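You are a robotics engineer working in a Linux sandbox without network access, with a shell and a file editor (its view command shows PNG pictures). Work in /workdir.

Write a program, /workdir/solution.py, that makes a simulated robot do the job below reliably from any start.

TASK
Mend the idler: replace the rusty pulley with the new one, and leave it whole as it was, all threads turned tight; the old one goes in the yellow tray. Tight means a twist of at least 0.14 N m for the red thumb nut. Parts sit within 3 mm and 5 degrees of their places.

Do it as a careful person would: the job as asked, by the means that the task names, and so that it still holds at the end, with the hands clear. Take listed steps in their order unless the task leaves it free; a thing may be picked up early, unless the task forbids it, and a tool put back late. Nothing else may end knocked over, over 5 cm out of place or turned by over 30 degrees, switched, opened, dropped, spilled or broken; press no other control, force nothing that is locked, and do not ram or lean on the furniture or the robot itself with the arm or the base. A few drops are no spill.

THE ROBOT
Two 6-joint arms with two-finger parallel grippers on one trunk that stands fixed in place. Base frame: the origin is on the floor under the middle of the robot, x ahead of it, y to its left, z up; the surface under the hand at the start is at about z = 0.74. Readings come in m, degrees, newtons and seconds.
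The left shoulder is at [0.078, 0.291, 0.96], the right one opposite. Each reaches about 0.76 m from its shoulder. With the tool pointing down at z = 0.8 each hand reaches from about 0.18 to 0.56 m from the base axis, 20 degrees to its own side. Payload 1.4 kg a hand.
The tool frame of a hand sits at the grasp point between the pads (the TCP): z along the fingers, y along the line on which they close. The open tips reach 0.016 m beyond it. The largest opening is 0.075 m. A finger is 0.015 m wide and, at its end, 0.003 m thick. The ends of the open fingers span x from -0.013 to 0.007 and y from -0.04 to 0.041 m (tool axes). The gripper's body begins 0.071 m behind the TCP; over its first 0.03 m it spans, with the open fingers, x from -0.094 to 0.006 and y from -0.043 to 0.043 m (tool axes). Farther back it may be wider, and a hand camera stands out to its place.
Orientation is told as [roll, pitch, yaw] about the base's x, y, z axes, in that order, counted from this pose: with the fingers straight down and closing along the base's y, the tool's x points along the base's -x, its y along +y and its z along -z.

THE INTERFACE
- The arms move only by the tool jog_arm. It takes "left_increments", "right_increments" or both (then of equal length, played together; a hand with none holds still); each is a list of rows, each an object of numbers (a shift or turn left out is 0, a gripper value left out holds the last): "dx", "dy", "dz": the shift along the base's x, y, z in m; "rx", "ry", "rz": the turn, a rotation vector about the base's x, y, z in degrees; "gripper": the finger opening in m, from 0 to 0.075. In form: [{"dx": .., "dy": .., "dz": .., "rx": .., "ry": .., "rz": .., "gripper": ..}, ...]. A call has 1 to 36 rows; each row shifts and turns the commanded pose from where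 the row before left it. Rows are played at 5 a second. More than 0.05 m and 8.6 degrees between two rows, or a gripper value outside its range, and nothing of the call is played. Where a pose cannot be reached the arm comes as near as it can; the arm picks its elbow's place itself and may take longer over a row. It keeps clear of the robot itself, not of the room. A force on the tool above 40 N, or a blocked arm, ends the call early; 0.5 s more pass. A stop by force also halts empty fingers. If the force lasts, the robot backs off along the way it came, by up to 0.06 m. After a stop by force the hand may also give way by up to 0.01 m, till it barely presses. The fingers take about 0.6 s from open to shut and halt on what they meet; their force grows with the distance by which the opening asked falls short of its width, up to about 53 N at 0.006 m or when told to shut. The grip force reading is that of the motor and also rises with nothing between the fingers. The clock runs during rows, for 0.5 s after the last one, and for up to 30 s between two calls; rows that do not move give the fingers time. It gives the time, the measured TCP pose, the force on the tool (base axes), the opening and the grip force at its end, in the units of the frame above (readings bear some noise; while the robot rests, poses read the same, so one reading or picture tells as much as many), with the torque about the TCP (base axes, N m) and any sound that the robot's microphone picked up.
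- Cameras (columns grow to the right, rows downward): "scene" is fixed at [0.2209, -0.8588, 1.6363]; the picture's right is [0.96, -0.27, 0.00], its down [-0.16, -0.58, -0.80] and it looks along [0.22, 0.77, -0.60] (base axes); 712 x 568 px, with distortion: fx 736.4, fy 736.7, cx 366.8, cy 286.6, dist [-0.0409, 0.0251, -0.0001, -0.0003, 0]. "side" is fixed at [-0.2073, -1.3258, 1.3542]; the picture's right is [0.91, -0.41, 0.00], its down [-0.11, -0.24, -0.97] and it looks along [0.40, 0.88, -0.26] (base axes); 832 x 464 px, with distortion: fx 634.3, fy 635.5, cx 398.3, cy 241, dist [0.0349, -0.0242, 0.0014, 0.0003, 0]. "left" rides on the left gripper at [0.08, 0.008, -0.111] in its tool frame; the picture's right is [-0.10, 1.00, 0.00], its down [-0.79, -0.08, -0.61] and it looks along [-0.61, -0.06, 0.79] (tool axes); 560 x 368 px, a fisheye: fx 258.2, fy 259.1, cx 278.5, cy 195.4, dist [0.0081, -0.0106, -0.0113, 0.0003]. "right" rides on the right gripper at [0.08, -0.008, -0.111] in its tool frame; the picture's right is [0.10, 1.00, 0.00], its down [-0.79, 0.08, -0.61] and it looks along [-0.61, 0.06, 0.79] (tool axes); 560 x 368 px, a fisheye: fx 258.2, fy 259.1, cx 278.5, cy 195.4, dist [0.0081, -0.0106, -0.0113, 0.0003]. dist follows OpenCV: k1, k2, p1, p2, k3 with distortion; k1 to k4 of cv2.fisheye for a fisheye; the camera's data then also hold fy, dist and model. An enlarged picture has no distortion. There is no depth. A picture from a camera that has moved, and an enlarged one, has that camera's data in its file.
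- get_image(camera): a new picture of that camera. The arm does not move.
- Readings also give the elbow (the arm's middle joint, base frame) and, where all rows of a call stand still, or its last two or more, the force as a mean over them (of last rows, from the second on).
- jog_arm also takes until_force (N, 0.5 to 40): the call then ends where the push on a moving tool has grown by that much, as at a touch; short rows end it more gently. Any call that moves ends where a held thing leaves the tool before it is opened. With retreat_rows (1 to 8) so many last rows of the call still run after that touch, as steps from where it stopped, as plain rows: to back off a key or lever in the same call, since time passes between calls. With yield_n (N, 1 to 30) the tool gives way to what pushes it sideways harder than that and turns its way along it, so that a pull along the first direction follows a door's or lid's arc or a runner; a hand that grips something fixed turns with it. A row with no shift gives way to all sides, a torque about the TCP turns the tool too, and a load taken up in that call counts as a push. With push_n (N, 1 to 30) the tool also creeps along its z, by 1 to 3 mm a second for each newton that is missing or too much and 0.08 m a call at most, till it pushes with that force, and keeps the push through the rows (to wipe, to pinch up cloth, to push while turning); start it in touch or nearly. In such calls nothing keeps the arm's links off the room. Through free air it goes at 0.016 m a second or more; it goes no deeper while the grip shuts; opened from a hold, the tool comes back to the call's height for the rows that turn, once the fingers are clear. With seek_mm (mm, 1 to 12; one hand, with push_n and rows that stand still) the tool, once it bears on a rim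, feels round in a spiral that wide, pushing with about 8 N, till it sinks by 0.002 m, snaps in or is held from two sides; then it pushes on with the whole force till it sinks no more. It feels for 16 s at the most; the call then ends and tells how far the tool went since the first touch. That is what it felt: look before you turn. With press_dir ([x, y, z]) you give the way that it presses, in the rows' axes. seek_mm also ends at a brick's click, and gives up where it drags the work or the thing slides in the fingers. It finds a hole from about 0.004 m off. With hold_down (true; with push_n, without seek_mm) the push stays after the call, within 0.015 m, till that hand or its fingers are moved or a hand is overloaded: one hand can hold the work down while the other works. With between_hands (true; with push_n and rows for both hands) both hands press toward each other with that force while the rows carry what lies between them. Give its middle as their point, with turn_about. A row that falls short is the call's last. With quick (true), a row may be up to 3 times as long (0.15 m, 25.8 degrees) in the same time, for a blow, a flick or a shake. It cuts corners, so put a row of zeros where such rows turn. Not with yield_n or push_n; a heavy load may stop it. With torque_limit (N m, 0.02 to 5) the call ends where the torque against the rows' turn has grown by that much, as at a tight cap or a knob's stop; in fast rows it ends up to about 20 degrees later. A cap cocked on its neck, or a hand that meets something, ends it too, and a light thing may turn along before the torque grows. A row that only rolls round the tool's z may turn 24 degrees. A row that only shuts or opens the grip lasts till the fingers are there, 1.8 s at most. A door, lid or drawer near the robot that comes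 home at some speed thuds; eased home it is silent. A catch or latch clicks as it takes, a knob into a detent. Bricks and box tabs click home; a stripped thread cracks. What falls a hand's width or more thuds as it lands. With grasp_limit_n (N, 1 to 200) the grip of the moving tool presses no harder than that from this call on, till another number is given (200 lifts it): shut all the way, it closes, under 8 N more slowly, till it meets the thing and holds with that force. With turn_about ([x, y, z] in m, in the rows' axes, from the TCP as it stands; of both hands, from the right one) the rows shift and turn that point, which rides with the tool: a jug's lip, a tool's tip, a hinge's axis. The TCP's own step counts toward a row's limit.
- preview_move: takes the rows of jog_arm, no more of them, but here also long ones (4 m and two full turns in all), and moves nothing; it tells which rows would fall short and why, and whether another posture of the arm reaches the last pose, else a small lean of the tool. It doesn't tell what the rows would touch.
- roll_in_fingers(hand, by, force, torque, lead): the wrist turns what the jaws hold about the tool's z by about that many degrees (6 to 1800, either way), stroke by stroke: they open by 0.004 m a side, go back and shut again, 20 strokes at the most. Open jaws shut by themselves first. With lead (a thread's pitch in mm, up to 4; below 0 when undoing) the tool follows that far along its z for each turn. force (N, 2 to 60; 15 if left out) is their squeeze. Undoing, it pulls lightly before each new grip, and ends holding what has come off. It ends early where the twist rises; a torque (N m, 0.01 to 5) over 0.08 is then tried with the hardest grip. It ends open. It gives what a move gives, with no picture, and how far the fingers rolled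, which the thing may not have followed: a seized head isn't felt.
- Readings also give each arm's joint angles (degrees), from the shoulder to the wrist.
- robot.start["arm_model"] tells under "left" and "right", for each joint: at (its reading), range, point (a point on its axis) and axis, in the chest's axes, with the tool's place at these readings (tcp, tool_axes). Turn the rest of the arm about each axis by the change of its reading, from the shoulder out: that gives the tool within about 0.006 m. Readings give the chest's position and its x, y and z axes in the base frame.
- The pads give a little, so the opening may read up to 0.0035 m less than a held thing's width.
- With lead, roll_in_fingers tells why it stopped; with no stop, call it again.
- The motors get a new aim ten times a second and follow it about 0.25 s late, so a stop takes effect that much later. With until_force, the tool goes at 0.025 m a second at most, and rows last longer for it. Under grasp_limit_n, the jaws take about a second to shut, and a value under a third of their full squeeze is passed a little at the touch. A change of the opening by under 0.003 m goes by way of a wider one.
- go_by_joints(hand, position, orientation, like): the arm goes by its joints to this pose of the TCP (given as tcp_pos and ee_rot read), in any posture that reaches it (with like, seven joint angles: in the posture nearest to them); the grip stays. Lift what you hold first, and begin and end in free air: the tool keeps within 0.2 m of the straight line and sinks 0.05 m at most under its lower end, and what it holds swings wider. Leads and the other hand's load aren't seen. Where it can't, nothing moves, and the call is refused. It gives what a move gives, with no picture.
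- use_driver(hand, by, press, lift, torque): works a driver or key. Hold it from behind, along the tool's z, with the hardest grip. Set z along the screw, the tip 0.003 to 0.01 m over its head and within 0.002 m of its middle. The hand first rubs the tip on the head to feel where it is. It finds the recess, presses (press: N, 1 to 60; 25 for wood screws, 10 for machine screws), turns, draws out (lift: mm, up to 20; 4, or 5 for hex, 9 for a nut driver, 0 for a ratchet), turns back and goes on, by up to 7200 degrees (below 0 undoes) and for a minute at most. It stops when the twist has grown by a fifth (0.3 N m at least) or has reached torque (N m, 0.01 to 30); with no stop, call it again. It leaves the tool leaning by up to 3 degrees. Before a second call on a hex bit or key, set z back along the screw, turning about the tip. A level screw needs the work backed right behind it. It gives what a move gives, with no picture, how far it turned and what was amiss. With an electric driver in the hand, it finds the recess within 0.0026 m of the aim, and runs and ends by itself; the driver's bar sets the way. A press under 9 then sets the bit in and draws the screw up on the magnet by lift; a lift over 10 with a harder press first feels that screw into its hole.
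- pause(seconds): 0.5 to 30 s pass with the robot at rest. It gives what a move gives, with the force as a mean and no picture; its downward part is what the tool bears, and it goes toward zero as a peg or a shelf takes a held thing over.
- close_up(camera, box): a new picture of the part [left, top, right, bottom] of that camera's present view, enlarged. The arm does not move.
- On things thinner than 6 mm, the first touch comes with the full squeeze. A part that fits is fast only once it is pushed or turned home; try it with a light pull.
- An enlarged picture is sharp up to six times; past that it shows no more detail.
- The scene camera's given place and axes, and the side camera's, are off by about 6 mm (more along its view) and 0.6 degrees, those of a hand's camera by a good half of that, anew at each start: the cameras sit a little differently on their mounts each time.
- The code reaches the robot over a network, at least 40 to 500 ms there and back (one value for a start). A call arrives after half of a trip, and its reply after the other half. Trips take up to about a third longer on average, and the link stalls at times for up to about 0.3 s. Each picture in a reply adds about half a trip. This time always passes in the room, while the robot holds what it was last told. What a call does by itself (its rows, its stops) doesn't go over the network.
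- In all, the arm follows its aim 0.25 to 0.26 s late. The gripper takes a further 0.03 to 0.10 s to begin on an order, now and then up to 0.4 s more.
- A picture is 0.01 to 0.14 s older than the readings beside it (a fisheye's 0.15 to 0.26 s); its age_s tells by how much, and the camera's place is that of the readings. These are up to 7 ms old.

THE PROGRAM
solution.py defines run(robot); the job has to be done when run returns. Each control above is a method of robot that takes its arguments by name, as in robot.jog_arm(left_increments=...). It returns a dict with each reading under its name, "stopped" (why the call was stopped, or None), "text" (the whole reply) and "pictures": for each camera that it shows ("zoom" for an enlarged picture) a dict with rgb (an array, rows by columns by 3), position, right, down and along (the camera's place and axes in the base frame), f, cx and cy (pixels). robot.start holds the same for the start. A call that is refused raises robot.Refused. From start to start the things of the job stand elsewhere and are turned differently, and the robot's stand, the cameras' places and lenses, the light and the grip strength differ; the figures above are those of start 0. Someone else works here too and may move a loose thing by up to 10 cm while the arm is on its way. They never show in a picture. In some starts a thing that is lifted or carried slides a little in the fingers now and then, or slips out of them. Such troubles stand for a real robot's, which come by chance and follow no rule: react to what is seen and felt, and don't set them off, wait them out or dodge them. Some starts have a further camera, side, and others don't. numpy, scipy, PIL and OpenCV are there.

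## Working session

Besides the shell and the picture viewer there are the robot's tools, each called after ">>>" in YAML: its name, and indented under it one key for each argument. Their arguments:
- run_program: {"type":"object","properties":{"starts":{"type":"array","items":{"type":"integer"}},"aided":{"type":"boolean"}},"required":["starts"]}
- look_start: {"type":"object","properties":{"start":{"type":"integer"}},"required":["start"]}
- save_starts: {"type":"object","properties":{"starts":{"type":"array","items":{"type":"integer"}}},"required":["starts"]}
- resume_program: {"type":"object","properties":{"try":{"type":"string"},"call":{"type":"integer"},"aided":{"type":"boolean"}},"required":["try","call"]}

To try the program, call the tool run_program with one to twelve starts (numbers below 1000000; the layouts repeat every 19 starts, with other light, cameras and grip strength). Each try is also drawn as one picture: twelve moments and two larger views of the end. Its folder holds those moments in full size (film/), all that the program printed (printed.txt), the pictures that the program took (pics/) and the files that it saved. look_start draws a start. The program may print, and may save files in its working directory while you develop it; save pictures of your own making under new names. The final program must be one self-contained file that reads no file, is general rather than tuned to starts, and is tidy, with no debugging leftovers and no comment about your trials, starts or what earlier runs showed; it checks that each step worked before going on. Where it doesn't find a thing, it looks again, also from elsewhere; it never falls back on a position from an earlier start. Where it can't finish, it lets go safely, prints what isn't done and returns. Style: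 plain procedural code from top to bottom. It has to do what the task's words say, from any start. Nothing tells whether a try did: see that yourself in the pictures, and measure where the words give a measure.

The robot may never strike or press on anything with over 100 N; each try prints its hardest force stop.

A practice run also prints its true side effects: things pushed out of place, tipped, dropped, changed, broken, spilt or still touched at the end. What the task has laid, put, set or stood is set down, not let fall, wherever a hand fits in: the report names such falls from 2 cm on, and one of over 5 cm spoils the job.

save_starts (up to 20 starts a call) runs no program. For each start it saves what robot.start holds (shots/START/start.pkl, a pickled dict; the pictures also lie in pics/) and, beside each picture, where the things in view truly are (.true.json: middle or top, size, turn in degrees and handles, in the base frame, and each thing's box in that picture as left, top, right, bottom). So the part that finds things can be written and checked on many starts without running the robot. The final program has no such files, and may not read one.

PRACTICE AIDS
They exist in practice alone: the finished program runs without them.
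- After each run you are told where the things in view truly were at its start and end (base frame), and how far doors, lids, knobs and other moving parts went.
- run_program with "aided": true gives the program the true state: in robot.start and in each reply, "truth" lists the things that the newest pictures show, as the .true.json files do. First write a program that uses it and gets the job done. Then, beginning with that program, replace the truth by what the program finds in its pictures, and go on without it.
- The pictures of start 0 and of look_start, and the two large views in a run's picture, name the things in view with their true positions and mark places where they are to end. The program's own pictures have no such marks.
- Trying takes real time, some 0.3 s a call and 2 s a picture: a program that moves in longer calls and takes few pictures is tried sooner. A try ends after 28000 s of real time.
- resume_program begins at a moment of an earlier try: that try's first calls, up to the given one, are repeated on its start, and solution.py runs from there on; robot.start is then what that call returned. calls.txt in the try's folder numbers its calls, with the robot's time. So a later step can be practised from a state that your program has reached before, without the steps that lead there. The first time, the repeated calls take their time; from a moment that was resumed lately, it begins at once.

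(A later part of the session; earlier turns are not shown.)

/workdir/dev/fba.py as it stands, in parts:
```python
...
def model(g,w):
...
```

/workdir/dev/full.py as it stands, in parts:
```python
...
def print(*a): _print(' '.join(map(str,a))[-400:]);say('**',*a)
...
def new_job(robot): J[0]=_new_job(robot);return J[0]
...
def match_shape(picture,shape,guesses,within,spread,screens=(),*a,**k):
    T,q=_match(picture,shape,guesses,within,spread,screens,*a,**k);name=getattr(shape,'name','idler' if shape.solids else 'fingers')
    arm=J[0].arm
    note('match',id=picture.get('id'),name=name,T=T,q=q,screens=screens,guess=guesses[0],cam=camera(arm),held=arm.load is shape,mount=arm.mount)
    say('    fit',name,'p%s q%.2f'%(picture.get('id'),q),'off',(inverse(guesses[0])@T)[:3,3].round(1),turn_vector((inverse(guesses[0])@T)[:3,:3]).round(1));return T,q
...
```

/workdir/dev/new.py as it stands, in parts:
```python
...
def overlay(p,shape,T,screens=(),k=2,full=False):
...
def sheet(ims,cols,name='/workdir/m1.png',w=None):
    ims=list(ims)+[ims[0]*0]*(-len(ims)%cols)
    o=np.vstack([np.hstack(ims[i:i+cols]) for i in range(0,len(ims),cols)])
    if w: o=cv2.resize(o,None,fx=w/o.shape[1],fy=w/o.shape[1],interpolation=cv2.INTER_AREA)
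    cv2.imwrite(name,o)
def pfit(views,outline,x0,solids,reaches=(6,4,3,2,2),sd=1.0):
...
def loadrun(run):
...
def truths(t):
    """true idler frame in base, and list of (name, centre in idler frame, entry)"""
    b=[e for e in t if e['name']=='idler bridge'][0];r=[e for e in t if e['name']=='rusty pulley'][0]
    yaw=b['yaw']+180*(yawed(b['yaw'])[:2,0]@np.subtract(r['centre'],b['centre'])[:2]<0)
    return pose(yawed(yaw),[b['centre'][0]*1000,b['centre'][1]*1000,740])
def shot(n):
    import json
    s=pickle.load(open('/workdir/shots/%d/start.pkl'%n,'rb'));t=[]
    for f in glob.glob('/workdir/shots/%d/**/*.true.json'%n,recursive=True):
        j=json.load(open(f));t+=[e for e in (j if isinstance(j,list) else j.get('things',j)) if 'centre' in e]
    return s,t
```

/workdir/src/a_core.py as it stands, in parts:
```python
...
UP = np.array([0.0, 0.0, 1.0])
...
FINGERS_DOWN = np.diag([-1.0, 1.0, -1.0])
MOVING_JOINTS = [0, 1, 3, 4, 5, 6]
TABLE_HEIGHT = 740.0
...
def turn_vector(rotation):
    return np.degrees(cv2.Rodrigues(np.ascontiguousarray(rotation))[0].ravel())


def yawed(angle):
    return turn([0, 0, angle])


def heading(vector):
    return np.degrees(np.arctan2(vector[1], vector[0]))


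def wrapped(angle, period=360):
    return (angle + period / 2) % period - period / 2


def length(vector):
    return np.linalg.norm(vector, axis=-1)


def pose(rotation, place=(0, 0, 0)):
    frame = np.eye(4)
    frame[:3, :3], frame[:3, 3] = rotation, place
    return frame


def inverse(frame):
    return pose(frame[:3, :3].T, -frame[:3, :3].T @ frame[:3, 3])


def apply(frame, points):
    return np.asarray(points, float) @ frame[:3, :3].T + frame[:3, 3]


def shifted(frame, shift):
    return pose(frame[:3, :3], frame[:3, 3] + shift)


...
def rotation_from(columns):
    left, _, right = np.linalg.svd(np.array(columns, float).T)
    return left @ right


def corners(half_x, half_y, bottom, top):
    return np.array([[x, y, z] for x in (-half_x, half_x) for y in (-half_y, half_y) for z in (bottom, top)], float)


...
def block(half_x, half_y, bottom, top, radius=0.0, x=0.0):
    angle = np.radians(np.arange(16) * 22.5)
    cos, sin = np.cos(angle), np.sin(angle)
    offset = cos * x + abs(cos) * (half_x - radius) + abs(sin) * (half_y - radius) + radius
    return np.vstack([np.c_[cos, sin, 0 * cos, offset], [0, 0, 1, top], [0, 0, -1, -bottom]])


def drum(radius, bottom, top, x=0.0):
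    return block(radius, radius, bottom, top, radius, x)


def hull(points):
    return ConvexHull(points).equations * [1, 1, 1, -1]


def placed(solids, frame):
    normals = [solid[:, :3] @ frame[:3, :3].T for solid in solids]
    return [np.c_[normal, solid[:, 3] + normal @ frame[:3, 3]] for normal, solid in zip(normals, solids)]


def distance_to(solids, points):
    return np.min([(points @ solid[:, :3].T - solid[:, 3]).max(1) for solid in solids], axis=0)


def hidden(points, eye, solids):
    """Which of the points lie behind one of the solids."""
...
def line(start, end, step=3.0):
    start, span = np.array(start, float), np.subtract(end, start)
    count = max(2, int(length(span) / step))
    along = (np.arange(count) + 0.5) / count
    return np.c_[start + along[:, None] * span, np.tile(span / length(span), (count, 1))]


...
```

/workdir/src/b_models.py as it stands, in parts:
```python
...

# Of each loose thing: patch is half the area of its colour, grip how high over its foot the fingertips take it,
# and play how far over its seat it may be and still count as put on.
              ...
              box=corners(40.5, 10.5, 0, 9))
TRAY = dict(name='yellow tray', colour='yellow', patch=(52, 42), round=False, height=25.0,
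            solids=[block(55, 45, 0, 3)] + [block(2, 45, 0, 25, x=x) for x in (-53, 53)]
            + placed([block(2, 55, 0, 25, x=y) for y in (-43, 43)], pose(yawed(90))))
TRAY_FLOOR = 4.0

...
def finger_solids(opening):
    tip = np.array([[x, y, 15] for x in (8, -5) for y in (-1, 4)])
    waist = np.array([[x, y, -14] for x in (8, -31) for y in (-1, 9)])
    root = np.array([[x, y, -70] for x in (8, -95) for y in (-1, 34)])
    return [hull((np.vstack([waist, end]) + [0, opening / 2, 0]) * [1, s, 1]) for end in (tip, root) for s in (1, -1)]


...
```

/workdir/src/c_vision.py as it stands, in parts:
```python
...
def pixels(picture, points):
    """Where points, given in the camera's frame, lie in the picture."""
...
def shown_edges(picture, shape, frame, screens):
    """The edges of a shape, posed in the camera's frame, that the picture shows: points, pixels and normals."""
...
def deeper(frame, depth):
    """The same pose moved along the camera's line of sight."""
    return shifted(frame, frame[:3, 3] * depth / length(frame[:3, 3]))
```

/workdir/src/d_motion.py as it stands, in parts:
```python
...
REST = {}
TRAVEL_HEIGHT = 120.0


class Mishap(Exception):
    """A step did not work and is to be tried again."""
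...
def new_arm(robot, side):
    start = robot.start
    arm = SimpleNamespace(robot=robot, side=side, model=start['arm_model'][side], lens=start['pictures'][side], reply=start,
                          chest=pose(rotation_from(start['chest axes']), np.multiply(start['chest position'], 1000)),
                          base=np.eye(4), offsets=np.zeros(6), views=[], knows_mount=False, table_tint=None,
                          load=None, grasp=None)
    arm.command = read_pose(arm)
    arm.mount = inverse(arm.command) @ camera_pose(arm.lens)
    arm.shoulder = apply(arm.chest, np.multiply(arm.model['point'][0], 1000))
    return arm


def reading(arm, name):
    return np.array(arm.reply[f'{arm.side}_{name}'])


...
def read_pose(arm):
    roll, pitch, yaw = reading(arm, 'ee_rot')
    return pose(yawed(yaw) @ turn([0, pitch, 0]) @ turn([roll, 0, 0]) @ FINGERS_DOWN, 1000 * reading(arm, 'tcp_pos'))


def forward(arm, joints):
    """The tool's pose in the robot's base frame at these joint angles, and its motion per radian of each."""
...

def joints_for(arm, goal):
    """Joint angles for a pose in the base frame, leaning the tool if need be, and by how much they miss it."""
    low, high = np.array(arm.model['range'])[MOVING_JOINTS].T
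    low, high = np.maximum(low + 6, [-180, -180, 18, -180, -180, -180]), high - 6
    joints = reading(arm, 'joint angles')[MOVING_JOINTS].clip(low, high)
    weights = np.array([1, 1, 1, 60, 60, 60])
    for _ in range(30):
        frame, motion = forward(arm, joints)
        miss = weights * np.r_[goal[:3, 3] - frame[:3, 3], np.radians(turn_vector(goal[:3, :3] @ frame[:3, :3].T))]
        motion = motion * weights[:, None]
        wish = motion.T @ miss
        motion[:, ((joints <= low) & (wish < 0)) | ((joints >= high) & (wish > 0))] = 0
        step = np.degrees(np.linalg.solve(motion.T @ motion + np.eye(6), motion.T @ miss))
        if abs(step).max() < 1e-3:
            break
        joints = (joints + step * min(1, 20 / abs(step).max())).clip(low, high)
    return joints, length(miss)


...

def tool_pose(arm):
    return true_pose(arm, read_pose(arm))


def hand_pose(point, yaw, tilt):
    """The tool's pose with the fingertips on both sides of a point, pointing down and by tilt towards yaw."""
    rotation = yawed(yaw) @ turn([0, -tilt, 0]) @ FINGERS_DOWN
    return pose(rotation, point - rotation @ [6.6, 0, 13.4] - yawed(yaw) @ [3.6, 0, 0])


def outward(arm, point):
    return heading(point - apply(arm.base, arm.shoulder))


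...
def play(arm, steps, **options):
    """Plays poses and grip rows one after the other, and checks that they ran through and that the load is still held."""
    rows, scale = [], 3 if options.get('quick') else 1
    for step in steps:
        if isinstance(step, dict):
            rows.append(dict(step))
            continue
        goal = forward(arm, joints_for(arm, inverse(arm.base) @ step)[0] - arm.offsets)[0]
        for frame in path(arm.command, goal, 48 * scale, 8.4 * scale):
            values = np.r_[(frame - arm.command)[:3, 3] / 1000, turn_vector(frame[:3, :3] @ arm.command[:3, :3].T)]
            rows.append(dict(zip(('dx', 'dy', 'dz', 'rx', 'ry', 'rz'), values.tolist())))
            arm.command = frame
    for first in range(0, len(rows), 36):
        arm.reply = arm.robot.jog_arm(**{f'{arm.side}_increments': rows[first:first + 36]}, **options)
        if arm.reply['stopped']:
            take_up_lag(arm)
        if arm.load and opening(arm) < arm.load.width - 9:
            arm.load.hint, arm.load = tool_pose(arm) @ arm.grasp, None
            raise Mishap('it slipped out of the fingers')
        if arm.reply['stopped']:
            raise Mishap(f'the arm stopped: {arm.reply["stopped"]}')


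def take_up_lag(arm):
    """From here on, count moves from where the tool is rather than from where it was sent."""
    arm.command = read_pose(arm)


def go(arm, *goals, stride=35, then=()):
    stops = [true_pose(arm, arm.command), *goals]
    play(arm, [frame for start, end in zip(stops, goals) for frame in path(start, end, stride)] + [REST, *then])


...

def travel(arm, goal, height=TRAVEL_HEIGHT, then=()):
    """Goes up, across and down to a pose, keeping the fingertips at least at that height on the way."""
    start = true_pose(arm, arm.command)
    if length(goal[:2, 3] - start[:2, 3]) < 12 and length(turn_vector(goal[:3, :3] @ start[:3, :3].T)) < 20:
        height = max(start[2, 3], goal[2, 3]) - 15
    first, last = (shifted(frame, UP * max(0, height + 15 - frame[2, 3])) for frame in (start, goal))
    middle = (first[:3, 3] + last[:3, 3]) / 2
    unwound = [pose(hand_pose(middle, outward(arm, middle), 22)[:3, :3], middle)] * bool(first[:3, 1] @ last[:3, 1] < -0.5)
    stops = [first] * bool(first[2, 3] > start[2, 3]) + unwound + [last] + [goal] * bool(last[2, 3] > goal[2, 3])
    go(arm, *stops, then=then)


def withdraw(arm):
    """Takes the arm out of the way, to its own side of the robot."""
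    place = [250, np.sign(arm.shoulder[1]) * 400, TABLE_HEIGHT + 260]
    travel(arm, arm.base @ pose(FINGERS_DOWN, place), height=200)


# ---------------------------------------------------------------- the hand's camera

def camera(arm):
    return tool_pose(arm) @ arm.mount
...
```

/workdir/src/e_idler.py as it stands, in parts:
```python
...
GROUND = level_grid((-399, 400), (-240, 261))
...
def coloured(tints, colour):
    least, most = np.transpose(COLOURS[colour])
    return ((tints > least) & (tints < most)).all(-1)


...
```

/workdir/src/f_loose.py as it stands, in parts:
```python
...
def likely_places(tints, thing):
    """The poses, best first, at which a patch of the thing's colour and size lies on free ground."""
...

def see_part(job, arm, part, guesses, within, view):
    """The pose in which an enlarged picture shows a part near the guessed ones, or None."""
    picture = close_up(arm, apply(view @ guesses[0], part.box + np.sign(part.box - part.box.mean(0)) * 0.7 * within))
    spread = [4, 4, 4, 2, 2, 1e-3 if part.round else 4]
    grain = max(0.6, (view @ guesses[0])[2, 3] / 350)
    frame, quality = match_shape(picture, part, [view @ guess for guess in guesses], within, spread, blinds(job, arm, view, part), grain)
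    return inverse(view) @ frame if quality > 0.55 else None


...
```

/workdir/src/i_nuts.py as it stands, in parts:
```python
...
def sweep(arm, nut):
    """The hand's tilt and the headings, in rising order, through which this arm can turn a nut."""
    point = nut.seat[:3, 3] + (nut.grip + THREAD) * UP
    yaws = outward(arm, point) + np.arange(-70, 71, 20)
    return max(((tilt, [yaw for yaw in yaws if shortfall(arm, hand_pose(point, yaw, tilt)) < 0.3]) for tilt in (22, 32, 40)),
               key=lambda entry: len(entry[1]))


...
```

```bash
cd /workdir; python3 - <<'EOF'
import re
p='src/d_motion.py';s=open(p).read()
a=s.index('def joints_for');b=s.index('def tool_pose')
s=s[:a]+'''def joints_for(arm, goal, low=-np.inf, high=np.inf):
    """Joint angles within limits for a pose in the base frame, leaning the tool if need be, and by how much they miss it."""
    joints = reading(arm, 'joint angles')[MOVING_JOINTS].clip(low, high)
    weights = np.array([1, 1, 1, 60, 60, 60])
    for _ in range(60):
        frame, motion = forward(arm, joints)
        miss = weights * np.r_[goal[:3, 3] - frame[:3, 3], np.radians(turn_vector(goal[:3, :3] @ frame[:3, :3].T))]
        motion = motion * weights[:, None]
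        for _ in range(3):
            step = np.degrees(np.linalg.solve(motion.T @ motion + (1 + 50 * length(miss)) * np.eye(6), motion.T @ miss))
            motion[:, ((joints <= low) & (step < 0)) | ((joints >= high) & (step > 0))] = 0
        if abs(step).max() < 2e-3:
            break
        joints = (joints + step * min(1, 20 / abs(step).max())).clip(low, high)
    return joints, length(miss)


def aim(arm, frame):
    """The joint readings at which the tool is truly at or near a pose, and by how much it misses that."""
    joints, miss = joints_for(arm, inverse(arm.base) @ frame, *(arm.limits + arm.offsets))
    return joints - arm.offsets, miss


def shortfall(arm, frame):
    """By about how many millimetres and degrees the arm fails to reach a pose, or comes too near the robot's own body."""
    joints, miss = aim(arm, frame)
    tool = forward(arm, joints)[0]
    eye = (tool @ arm.mount)[:3, 3]
    gaps = [*(distance_to([CROSSBAR], np.array([tool[:3, 3], eye])) - [70, 40]), length((eye - arm.shoulder)[:2]) - 112]
    return miss + max(0, -min(gaps))


def true_pose(arm, as_read):
    return arm.base @ forward(arm, joints_for(arm, as_read)[0] + arm.offsets)[0]


'''+s[b:]
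s=s.replace('''    arm.shoulder = apply(arm.chest, np.multiply(arm.model['point'][0], 1000))
''','''    arm.shoulder = apply(arm.chest, np.multiply(arm.model['point'][0], 1000))
    arm.limits = np.array(arm.model['range'])[MOVING_JOINTS].T + [[4], [-4]]
    arm.limits[0, 2] = LEAST_ELBOW_BEND
''')
s=s.replace('''TRAVEL_HEIGHT = 120.0
''','''TRAVEL_HEIGHT = 120.0
LEAST_ELBOW_BEND = 46.0
CROSSBAR = block(170, 435, 700, 850)
''')
open(p,'w').write(s)
EOF
cat > /tmp/q.py <<'EOF'
exec(open('/workdir/dev/new.py').read())
s,t=shot(0)
class R: start=s
arm=new_arm(R,'left');rng=np.random.default_rng(0);bad=0;t0=0
for k in range(300):
    p=np.array([rng.uniform(250,620),rng.uniform(-250,450),rng.uniform(745,960)])
    T=hand_pose(p,outward(arm,p)+rng.uniform(-80,80),rng.uniform(0,45))
    a=time.time();j,m=aim(arm,T);t0+=time.time()-a
    def f(j):
        F=forward(arm,j)[0];return np.array([1,1,1,60,60,60])*np.r_[T[:3,3]-F[:3,3],np.radians(turn_vector(T[:3,:3]@F[:3,:3].T))]
    r=least_squares(f,j.clip(arm.limits[0]+1e-6,arm.limits[1]-1e-6),bounds=arm.limits)
    if m>length(r.fun)+0.3 or (m<30 and abs(r.x-j).max()>1): print(p.round(),round(m,1),length(r.fun).round(1),j.round(),r.x.round())
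print(t0/300)
for n in range(19):
    s,t=shot(n);R.start=s;job=new_job(R);I=truths(t)
    for a in job.arms: a.base=inverse(I)
    print(n,I[:2,3],[[(a.side[0],sweep(a,nut)[0],len(sweep(a,nut)[1])) for a in job.arms] for nut in job.nuts])
EOF
python3 /tmp/q.py
```

```text
0.0032427199681599934
0 [478.  50.] [[('l', 22, 8), ('r', 40, 6)], [('l', 22, 8), ('r', 32, 8)]]
1 [478.  50.] [[('l', 22, 8), ('r', 40, 6)], [('l', 22, 8), ('r', 32, 8)]]
2 [478. -50.] [[('l', 32, 8), ('r', 22, 8)], [('l', 40, 6), ('r', 22, 8)]]
3 [478.  50.] [[('l', 22, 8), ('r', 40, 6)], [('l', 22, 8), ('r', 32, 8)]]
4 [ 478. -100.] [[('l', 32, 6), ('r', 22, 8)], [('l', 40, 4), ('r', 22, 8)]]
5 [478. -50.] [[('l', 32, 8), ('r', 22, 8)], [('l', 40, 6), ('r', 22, 8)]]
6 [478.  50.] [[('l', 22, 8), ('r', 40, 6)], [('l', 22, 8), ('r', 32, 8)]]
7 [478. 100.] [[('l', 22, 8), ('r', 40, 4)], [('l', 22, 8), ('r', 32, 6)]]
8 [528. 100.] [[('l', 22, 8), ('r', 22, 0)], [('l', 32, 8), ('r', 40, 4)]]
9 [478.  50.] [[('l', 22, 8), ('r', 40, 6)], [('l', 22, 8), ('r', 32, 8)]]
10 [478.   0.] [[('l', 22, 8), ('r', 40, 8)], [('l', 40, 8), ('r', 22, 8)]]
11 [478. -50.] [[('l', 32, 8), ('r', 22, 8)], [('l', 40, 6), ('r', 22, 8)]]
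12 [478. -50.] [[('l', 32, 8), ('r', 22, 8)], [('l', 40, 6), ('r', 22, 8)]]
13 [478.   0.] [[('l', 22, 8), ('r', 40, 8)], [('l', 40, 8), ('r', 22, 8)]]
14 [409. 267.] [[('l', 22, 8), ('r', 22, 0)], [('l', 22, 8), ('r', 22, 0)]]
15 [478. -50.] [[('l', 32, 8), ('r', 22, 8)], [('l', 40, 6), ('r', 22, 8)]]
16 [478.  50.] [[('l', 22, 8), ('r', 40, 6)], [('l', 22, 8), ('r', 32, 8)]]
17 [ 478. -100.] [[('l', 32, 6), ('r', 22, 8)], [('l', 40, 4), ('r', 22, 8)]]
18 [ 478. -100.] [[('l', 32, 6), ('r', 22, 8)], [('l', 40, 4), ('r', 22, 8)]]
```

```bash
cd /workdir; cat > /tmp/q.py <<'EOF'
exec(open('/workdir/dev/new.py').read())
ims=[]
for run in ('016_start40','016_start49','016_start54'):
    L,P=loadrun('/workdir/runs/'+run)
    t=[e['r']['truth'] for e in L if 'r' in e][0];I=inverse(truths(t));tr=[x for x in t if x['name']=='yellow tray' and 'centre' in x][0]
    T=I@pose(yawed(tr['yaw']),[tr['centre'][0]*1000,tr['centre'][1]*1000,740])
    e=[e for e in L if e['kind']=='survey' and 'tray' in e['name']][1]
    p=P[e['id']];u=pixels(p,apply(inverse(e['cam'])@T,[0,0,12])).astype(int)
    lo=(u-85).clip(0);ims.append(cv2.resize(p['rgb'][lo[1]:lo[1]+170,lo[0]:lo[0]+170,::-1],(500,500),interpolation=cv2.INTER_CUBIC))
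    m=[e for e in L if e['kind']=='match' and 'rusty' in e['name'] and not e['held']][1]
    ims.append(cv2.resize(P[m['id']]['rgb'][...,::-1],(500,500)))
sheet(ims[::2]+ims[1::2],3,w=1200)
EOF
python3 /tmp/q.py
```

```text
(no output)
```

View /workdir/m1.png

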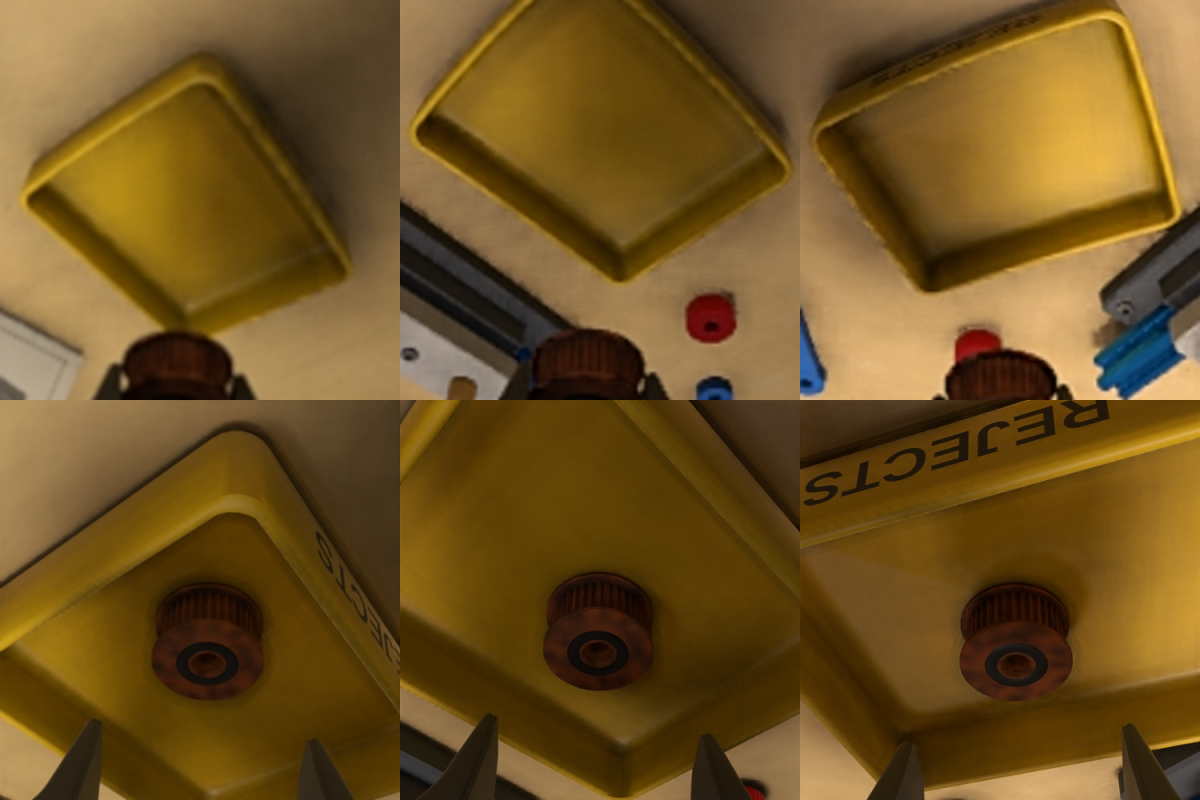

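```bash
cd /workdir; python3 - <<'EOF'
p='src/b_models.py';s=open(p).read()
s=s.replace('''# Of each loose thing''','''def tray_outline(eye):
    edges = []
    for yaw, depth, width in ((0, 55, 38), (90, 45, 48), (180, 55, 38), (270, 45, 48)):
        wall = yawed(yaw)
        levels = [(depth - 0.2, 0.8), (depth - 2.8, 24.4)] if eye @ wall[:, 0] > depth + 3 else [(depth - 0.3, 24.4)]
        edges += [line(wall @ [out, -width, z], wall @ [out, width, z]) for out, z in levels]
    return np.vstack(edges)


# Of each loose thing''')
s=s.replace('''TRAY = dict(name='yellow tray', colour='yellow', patch=(52, 42), round=False, height=25.0,
            solids=[block(55, 45, 0, 3)] + [block(2, 45, 0, 25, x=x) for x in (-53, 53)]
            + placed([block(2, 55, 0, 25, x=y) for y in (-43, 43)], pose(yawed(90))))''','''TRAY = dict(name='yellow tray', colour='yellow', patch=(52, 42), round=False, height=25.0, outline=tray_outline,
            solids=[block(54, 44, 0, 3, 5)] + [block(1.3, 43, 0, 24.5, x=x) for x in (-53.5, 53.5)]
            + placed([block(1.3, 53, 0, 24.5, x=y) for y in (-43.5, 43.5)], pose(yawed(90))), box=corners(55, 45, 0, 25))''')
open(p,'w').write(s)
EOF
cat > /tmp/q.py <<'EOF'
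exec(open('/workdir/dev/new.py').read())
ims=[];tray=SimpleNamespace(**TRAY);views=[]
for run in sorted(glob.glob('/workdir/runs/016_*')):
    L,P=loadrun(run)
    t=[e['r']['truth'] for e in L if 'r' in e][0];I=inverse(truths(t));tr=[x for x in t if x['name']=='yellow tray' and 'centre' in x][0]
    T=I@pose(yawed(tr['yaw']),[tr['centre'][0]*1000,tr['centre'][1]*1000,740]);w=75
    for e in L:
        if e['kind']=='jog_arm': side='left' if 'left_increments' in e['kw'] else 'right';w=1000*e['r'][side+'_grip_width']
        if e['kind']=='match': mount=e['mount']
        if e['kind']=='survey' and 'tray' in e['name']:
            p=P[e['id']];G=inverse(e['cam'])@T
            scr=placed(finger_solids(w)+([drum(17,-2,30)] if w<30 else []),inverse(mount))
            F,q=match_shape(p,tray,[deeper(G,d) for d in (0,-10,10)],20,[6,6,6,2,2,4],scr,1.2)
            F2,q2=match_shape(p,tray,[deeper(G@pose(yawed(90)),d) for d in (0,-10,10)],20,[6,6,6,2,2,4],scr,1.2)
            print(run[-2:],'q %.2f (90: %.2f)'%(q,q2),(inverse(G)@F)[:3,3],turn_vector((inverse(G)@F)[:3,:3]),len(shown_edges(p,tray,F,scr)[0]))
            if q>0.5: ims.append(overlay(p,tray,F,scr));views.append((p,F,scr))
sheet(ims[:12],4,w=1400)
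def outline(x,eye):
    edges = []
    for yaw, depth, width in ((0, 55, 38), (90, 45, 48), (180, 55, 38), (270, 45, 48)):
        wall = yawed(yaw)
        levels = [(depth - x[0], x[1]), (depth - x[2], x[3])] if eye @ wall[:, 0] > depth + 3 else [(depth - x[4], x[5])]
        edges += [line(wall @ [out, -width, z], wall @ [out, width, z],2.93) for out, z in levels]
    return np.vstack(edges)
pfit(views,outline,[.2,.8,2.8,24.4,.3,24.4],tray.solids,(3,2,2))
EOF
python3 /tmp/q.py
```

```text
40 q 0.99 (90: 0.79) [-2.56 -0.33 -4.18] [ 0.79 -2.38 -1.34] 144
40 q 0.85 (90: 0.78) [1.26 1.34 3.52] [ 1.13  0.01 -0.57] 158
40 q 0.29 (90: 0.16) [ 3.92 15.24 30.77] [1.68 2.41 0.01] 171
40 q 0.38 (90: 0.53) [-21.28   3.22 -15.16] [ 0.39 -0.3   2.07] 161
46 q 0.97 (90: 0.69) [-1.38  2.34 -6.91] [ 1.22 -0.36 -1.  ] 148
46 q 1.00 (90: 0.78) [-0.7   3.52 -9.61] [1.94 1.22 0.14] 114
46 q 0.84 (90: 0.65) [  0.16   6.17 -18.26] [ 5.16 -0.05 -0.38] 146
49 q 0.92 (90: 0.69) [0.73 2.48 1.53] [ 1.08 -0.61  0.71] 134
49 q 0.97 (90: 0.74) [-2.79  3.37 -1.77] [-0.41 -0.08  0.31] 131
49 q 0.82 (90: 0.81) [-0.29 -1.36 -5.18] [-1.61 -0.13  0.72] 156
51 q 0.96 (90: 0.86) [-1.53  3.88 -7.  ] [-0.25  0.76  0.13] 70
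51 q 0.00 (90: 0.00) [0. 0. 0.] [0. 0. 0.] 0
51 q 0.94 (90: 0.71) [-3.57 -0.08 -2.87] [0.06 1.72 0.03] 146
51 q 0.94 (90: 0.70) [-2.58 -1.06 -2.61] [0.65 1.86 0.3 ] 134
51 q 0.91 (90: 0.72) [-3.76 -1.49 -2.47] [-0.09  1.99  0.2 ] 146
52 q 0.00 (90: 0.00) [0. 0. 0.] [0. 0. 0.] 0
52 q 0.00 (90: 0.00) [0. 0. 0.] [0. 0. 0.] 0
52 q 0.78 (90: 0.60) [-4.11 -2.4  -0.37] [-0.54  0.6   0.06] 146
52 q 0.96 (90: 0.82) [-2.21  1.07 -3.28] [1.45 1.71 0.17] 114
53 q 0.97 (90: 0.77) [-1.64 -2.51 -2.16] [ 0.47 -1.63 -0.77] 139
53 q 0.88 (90: 0.78) [  0.43  -0.47 -20.25] [-1.36  1.7  -0.  ] 142
53 q 0.84 (90: 0.68) [ 3.76 -0.97 -2.72] [ 1.46 -0.89  3.44] 171
54 q 0.89 (90: 0.72) [-0.35 -0.96 -0.24] [-1.2   2.37  0.72] 171
54 q 0.94 (90: 0.81) [-0.62  0.67 -0.63] [ 0.59 -0.32  0.  ] 137
55 q 0.97 (90: 0.76) [-5.38 -0.16 -3.7 ] [ 1.3  -0.8  -0.34] 153
55 q 0.87 (90: 0.71) [ 0.95 -0.34  4.5 ] [ 0.64  0.05 -0.17] 166
55 q 0.84 (90: 0.75) [2.05 1.58 4.42] [-0.14 -0.22 -0.47] 171
[ 0.06  1.08  2.89 24.11  0.54 24.81] [0.08 0.29 0.07 0.22 0.06 0.12] 0.89
```

View /workdir/m1.png

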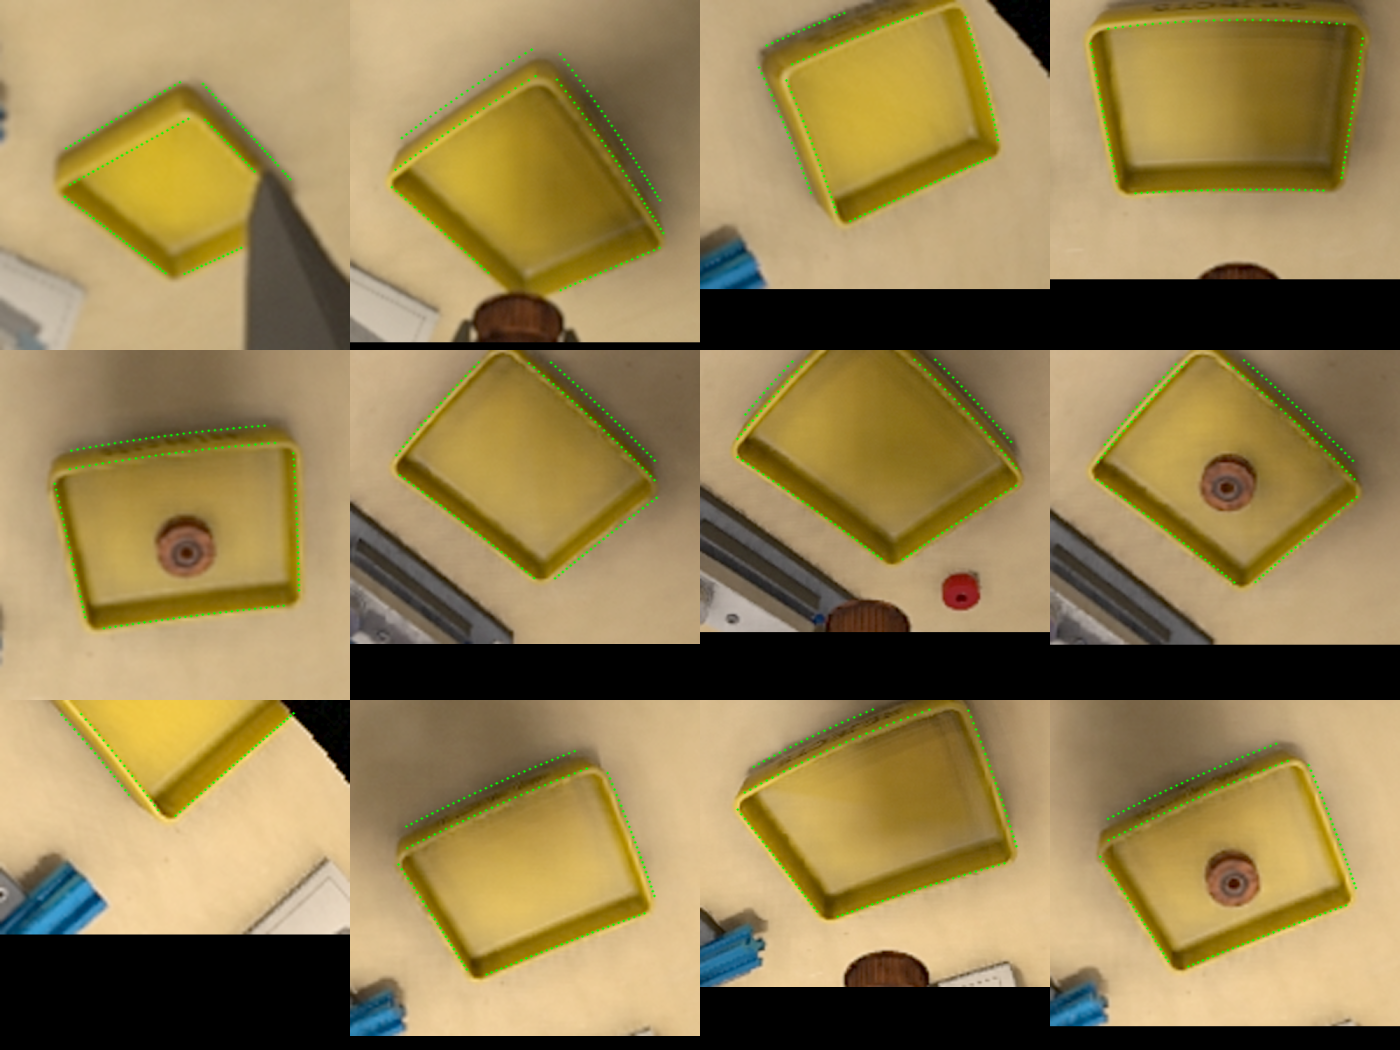

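```bash
cd /workdir; sed -i 's/levels = \[(depth - 0.2, 0.8), (depth - 2.8, 24.4)\] if eye @ wall\[:, 0\] > depth + 3 else \[(depth - 0.3, 24.4)\]/levels = [(depth - 3.5, 0.8), (depth - 2.8, 24.4)] if eye @ wall[:, 0] > depth + 0.15 * eye[2] else [(depth - 0.3, 24.4)]/' src/b_models.py
sed -i 's/solids=\[block(54, 44, 0, 3, 5)\] + \[block(1.3, 43, 0, 24.5, x=x) for x in (-53.5, 53.5)\]/solids=[block(50, 40, 0, 3, 5)] + [block(1.3, 43, 12, 24.5, x=x) for x in (-53.5, 53.5)]/; s/placed(\[block(1.3, 53, 0, 24.5/placed([block(1.3, 53, 12, 24.5/' src/b_models.py
sed -i 's/> depth + 3 else/> depth + 0.15*eye[2] else/; s/\[.2,.8,2.8/[3.5,.8,2.8/' /tmp/q.py; python3 /tmp/q.py | awk '{print $1,$3,$5,$6,$7,$8,$9,$10,$11,$12,$13,$14,$15}' | cut -c1-80
```

```text
40 0.90 0.77) [ -6.59 4.65 -10.63] [ 2.25 0.83 -0.04] 141 
40 0.92 0.77) [0.15 2.25 2.35] [ 2.02 0.81 -0.83] 125  
40 0.31 0.23) [ 6.23 16.4 28.87] [ 1.93 1.59 -0.49] 146 
40 0.71 0.67) [-18.78 6.04 -26.96] [ 3.63 -4.72 -6.96] 138  
46 0.87 0.86) [ 3.28 -2.82 0.1 ] [-0.71 0.41 -0.15] 150 
46 0.92 0.78) [-0.71 3.6 -9.68] [2. 1.24 0.15] 130   
46 0.91 0.66) [ 0.36 2.6 -13.71] [ 3.41 -0.33 -0.61] 146 
49 1.00 0.82) [ 2.66 -4.42 -11.86] [-2.03 1.28 0.13] 110  
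49 0.99 0.84) [ 2.04 -0.86 -8.43] [-1.31 0.94 -0.08] 100  
49 1.00 0.85) [ 1.76 -5.6 -12.75] [-1.89 1.19 -0.1 ] 111 
51 0.94 1.00) [ 5.05 -7.75 8.74] [ 0.04 0.16 -0.2 ] 50
51 0.00 0.00) [0. 0. 0.] [0. 0. 0.] 0   
51 0.97 0.71) [ -1.12 5.7 -12.03] [3.65 1.92 0.01] 146  
51 0.95 0.68) [ 0.92 4.83 -10.01] [2.23 0.44 0.03] 142  
51 0.92 0.68) [ -1.24 4.44 -11.83] [3.81 1.92 0.18] 146  
52 0.00 0.00) [0. 0. 0.] [0. 0. 0.] 0   
52 0.00 0.00) [0. 0. 0.] [0. 0. 0.] 0   
52 0.83 0.55) [ 0.56 5.12 -13.07] [ 4.5 1.18 -0.18] 114 
52 0.98 0.82) [-1.94 1.66 -3.98] [2.09 1.05 0.26] 100   
53 0.93 0.76) [-5.25 2.61 -8.73] [1.98 0.72 0.27] 138   
53 0.94 0.77) [ 6.7 -4.13 -17.8 ] [-0.48 -4.58 -0.75] 113 
53 0.97 0.73) [ 5.78 -1.03 -1.49] [1.1 1.05 3.63] 146  
54 0.92 0.71) [ 2.29 5.48 -9.51] [2.75 1.48 0.86] 146  
54 0.86 0.82) [ 2.09 4.26 -5.53] [ 3.34 -0.26 0.07] 142 
55 0.92 0.81) [-6.46 2.82 -7.09] [1.82 1.8 0.57] 153   
55 0.88 0.75) [-0.7 1.97 1.5 ] [-0.7 1.12 0.01] 134  
55 0.99 0.71) [-1.52 4.53 -0.92] [ 2.1 -1.4 -0.81] 114  
[ 1.49 24.06 0.38 24.53] [0.15 0.42 0.11 0.35 0.04 0.08] 0.92 
```

View /workdir/m1.png

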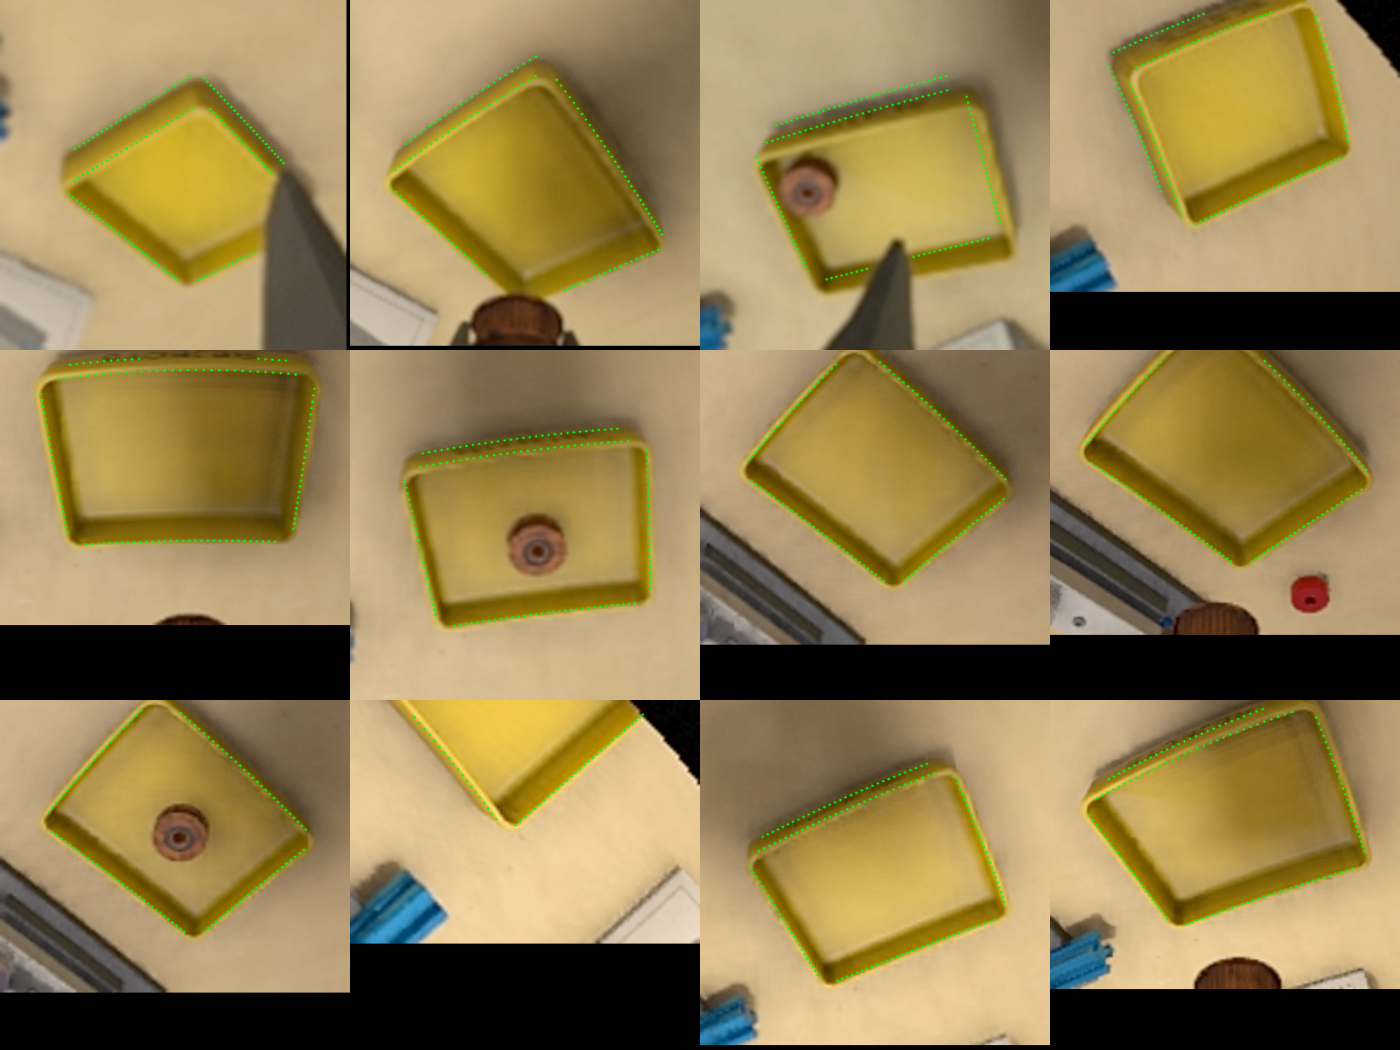

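```bash
cd /workdir; python3 - <<'EOF'
p='src/b_models.py';s=open(p).read()
a=s.index('def tray_outline');b=s.index('# Of each loose thing');s=s[:a]+s[b:]
a=s.index("TRAY = dict(");b=s.index("TRAY_FLOOR")
s=s[:a]+'''TRAY = dict(name='yellow tray', colour='yellow', patch=(52, 42), round=False, height=25.0,
            solids=[block(55, 45, 0, 3)] + [block(2, 45, 0, 25, x=x) for x in (-53, 53)]
            + placed([block(2, 55, 0, 25, x=y) for y in (-43, 43)], pose(yawed(90))))
TRAY_BULK = hull(np.vstack([corners(51, 41, 0, 1), corners(54.5, 44.5, 23, 25)]))
'''+s[b:]
open(p,'w').write(s)
p='src/f_loose.py';s=open(p).read()
s=s.replace('''def see_part(''','''def fit_tray(tints, eye, guess):
    """The pose near the guessed one in which the tray's silhouette best covers what is yellow, and how much of it does."""
    near = length(GROUND - guess[:3, 3]) < 130
    ground = eye + (GROUND[near] + 12 * UP - eye) * eye[2] / (eye[2] - 12)
    evidence = coloured(tints[near], 'yellow') - 1.0 * coloured(tints[near], 'bare')

    def cover(frame):
        return hidden(ground, eye, placed([TRAY_BULK], frame))
    moves, fits = np.indices((3, 3, 3)).reshape(3, -1).T - 1, [guess, guess @ pose(yawed(90))]
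    for step in (12, 8, 5, 3, 2):
        fits = [max((fit @ pose(yawed(yaw), [x, y, 0]) for x, y, yaw in step * moves), key=lambda frame: evidence @ cover(frame)) for fit in fits]
    best = max(fits, key=lambda frame: evidence @ cover(frame))
    return best, evidence[cover(best)].mean()


def see_part(''')
open(p,'w').write(s)
EOF
cat > /tmp/q.py <<'EOF'
exec(open('/workdir/dev/new.py').read())
tray=SimpleNamespace(**TRAY,hint=np.eye(4))
for run in sorted(glob.glob('/workdir/runs/01[456]_*')):
    L,P=loadrun(run)
    t=[e['r']['truth'] for e in L if 'r' in e][0];I=inverse(truths(t));tr=[x for x in t if x['name']=='yellow tray' and 'centre' in x][0]
    T=I@pose(yawed(tr['yaw']),[tr['centre'][0]*1000,tr['centre'][1]*1000,740]);w=75
    for e in L:
        if e['kind']=='survey' and 'tray' in e['name']:
            tints=e['tints'].astype('f4')
            for g in likely_places(tints,tray):
                a=time.time();F,q=fit_tray(tints,e['cam'][:3,3],g)
                print(run[-2:],(g-T)[:2,3].round(),round(wrapped(heading((inverse(T)@g)[:,0]),180)),'->',(F-T)[:2,3].round(),round(wrapped(heading((inverse(T)@F)[:,0]),180)),'%.2f %.1fs'%(q,time.time()-a))
EOF
python3 /tmp/q.py
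```

```text
t0 [ -5. -13.] 0 -> [-3. -1.] 0 0.68 0.4s
t0 [1. 2.] 0 -> [3. 9.] -2 0.94 0.5s
t0 [1. 5.] 0 -> [1. 9.] 0 0.86 0.4s
40 [-17.  -4.] 90 -> [-2.  1.] 0 0.83 0.4s
40 [ -8. -10.] 90 -> [ 1. -5.] 0 0.97 0.4s
40 [ 91. -55.] 90 -> [ 74. -50.] 87 0.93 0.4s
40 [31. -1.] -18 -> [31. -1.] -10 0.76 0.4s
46 [ 1. -7.] 0 -> [-1.  2.] 0 0.98 0.4s
46 [ 1. -7.] 0 -> [1. 0.] 0 0.99 0.5s
46 [ 1. -1.] 0 -> [-2.  3.] 0 0.90 0.4s
49 [ 3. -5.] -3 -> [1. 0.] 0 0.99 0.5s
49 [ 6. -2.] -3 -> [-2.  1.] 1 0.96 0.4s
49 [ 3. -5.] -3 -> [ 0. -2.] 1 0.90 0.4s
51 [ 1. -4.] 0 -> [4. 0.] 0 0.98 0.5s
51 [-2. -7.] 0 -> [1. 0.] 0 0.98 0.5s
51 [ 1. -4.] 0 -> [4. 0.] 0 0.89 0.5s
52 [-2. -7.] 0 -> [ 1. -1.] -1 0.91 0.5s
52 [-2. -7.] 0 -> [-0. -0.] -1 0.94 0.5s
53 [-17.  -1.] 90 -> [0. 1.] 0 0.74 0.5s
53 [-11.  11.] 0 -> [-13.  11.] 0 0.67 0.5s
53 [ 1. -4.] 0 -> [-3.  1.] 5 0.91 0.4s
54 [-6. -1.] 2 -> [-2. -1.] -1 0.98 0.4s
54 [-6. -4.] -4 -> [-2. -2.] 0 0.99 0.4s
55 [-17.  -4.] 90 -> [0. 1.] 0 0.68 0.4s
55 [ -8. -10.] 90 -> [ 2. -3.] 0 1.00 0.4s
55 [  7. -10.] 0 -> [ 3. -4.] 0 0.92 0.4s
```

```bash
cd /workdir; python3 - <<'EOF'
def sub(p,a,b):
    s=open(p).read();assert s.count(a)==1,(p,a,s.count(a));open(p,'w').write(s.replace(a,b))
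def between(p,a,b,new):
    s=open(p).read();i=s.index(a);j=s.index(b,i) if b else len(s);open(p,'w').write(s[:i]+new+s[j:])
p='src/d_motion.py'
sub(p,"goal = forward(arm, joints_for(arm, inverse(arm.base) @ step)[0] - arm.offsets)[0]","goal = forward(arm, aim(arm, step)[0])[0]")
sub(p,'''        if arm.reply['stopped']:
            take_up_lag(arm)
''','''        cut_short = arm.reply['stopped'] or 'out of reach' in arm.reply['text'] and 'out of reach'
        if cut_short:
            take_up_lag(arm)
''')
sub(p,'''            arm.load.hint, arm.load = tool_pose(arm) @ arm.grasp, None
''','''            arm.load.hint, arm.load.fell, arm.load = tool_pose(arm) @ arm.grasp, True, None
''')
sub(p,'''        if arm.reply['stopped']:
            raise Mishap(f'the arm stopped: {arm.reply["stopped"]}')''','''        if cut_short:
            raise Mishap(f'the arm did not get there ({cut_short})')''')
between(p,'def travel(','# ---------------------------------------------------------------- the hand','''def travel(arm, goal, height=TRAVEL_HEIGHT, then=()):
    """Goes up, round the shoulder and down to a pose, keeping the fingertips at least at that height on the way."""
    start, shoulder = true_pose(arm, arm.command), apply(arm.base, arm.shoulder) * [1, 1, 0]
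    if length(goal[:2, 3] - start[:2, 3]) < 12 and length(turn_vector(goal[:3, :3] @ start[:3, :3].T)) < 20:
        height = max(start[2, 3], goal[2, 3]) - 15
    first, last = (shifted(frame, UP * max(0, height + 15 - frame[2, 3])) for frame in (start, goal))
    bearings = [outward(arm, frame[:3, 3]) for frame in (first, last)]
    straight = [pose(yawed(-bearing)) @ shifted(frame, -shoulder) for frame, bearing in zip((first, last), bearings)]
    halfway = pose(rotation_from((straight[0] + straight[1])[:3, :3].T + 0.5 * FINGERS_DOWN), (straight[0] + straight[1])[:3, 3] / 2)
    halfway = pose(yawed(bearings[0] + wrapped(bearings[1] - bearings[0]) / 2), shoulder) @ halfway
    stops = [first, halfway, last, goal] if height > max(start[2, 3], goal[2, 3]) - 15 or length((last - first)[:2, 3]) > 12 else [goal]
    go(arm, *stops, then=then)


def withdraw(arm):
    """Takes the arm out of the way, to straight ahead of its shoulder."""
    if arm.views or read_pose(arm)[1, 3] / arm.shoulder[1] < 1:
        travel(arm, arm.base @ pose(FINGERS_DOWN, [280, arm.shoulder[1], TABLE_HEIGHT + 260]), height=200)


''')
EOF
```

```text
(no output)
```

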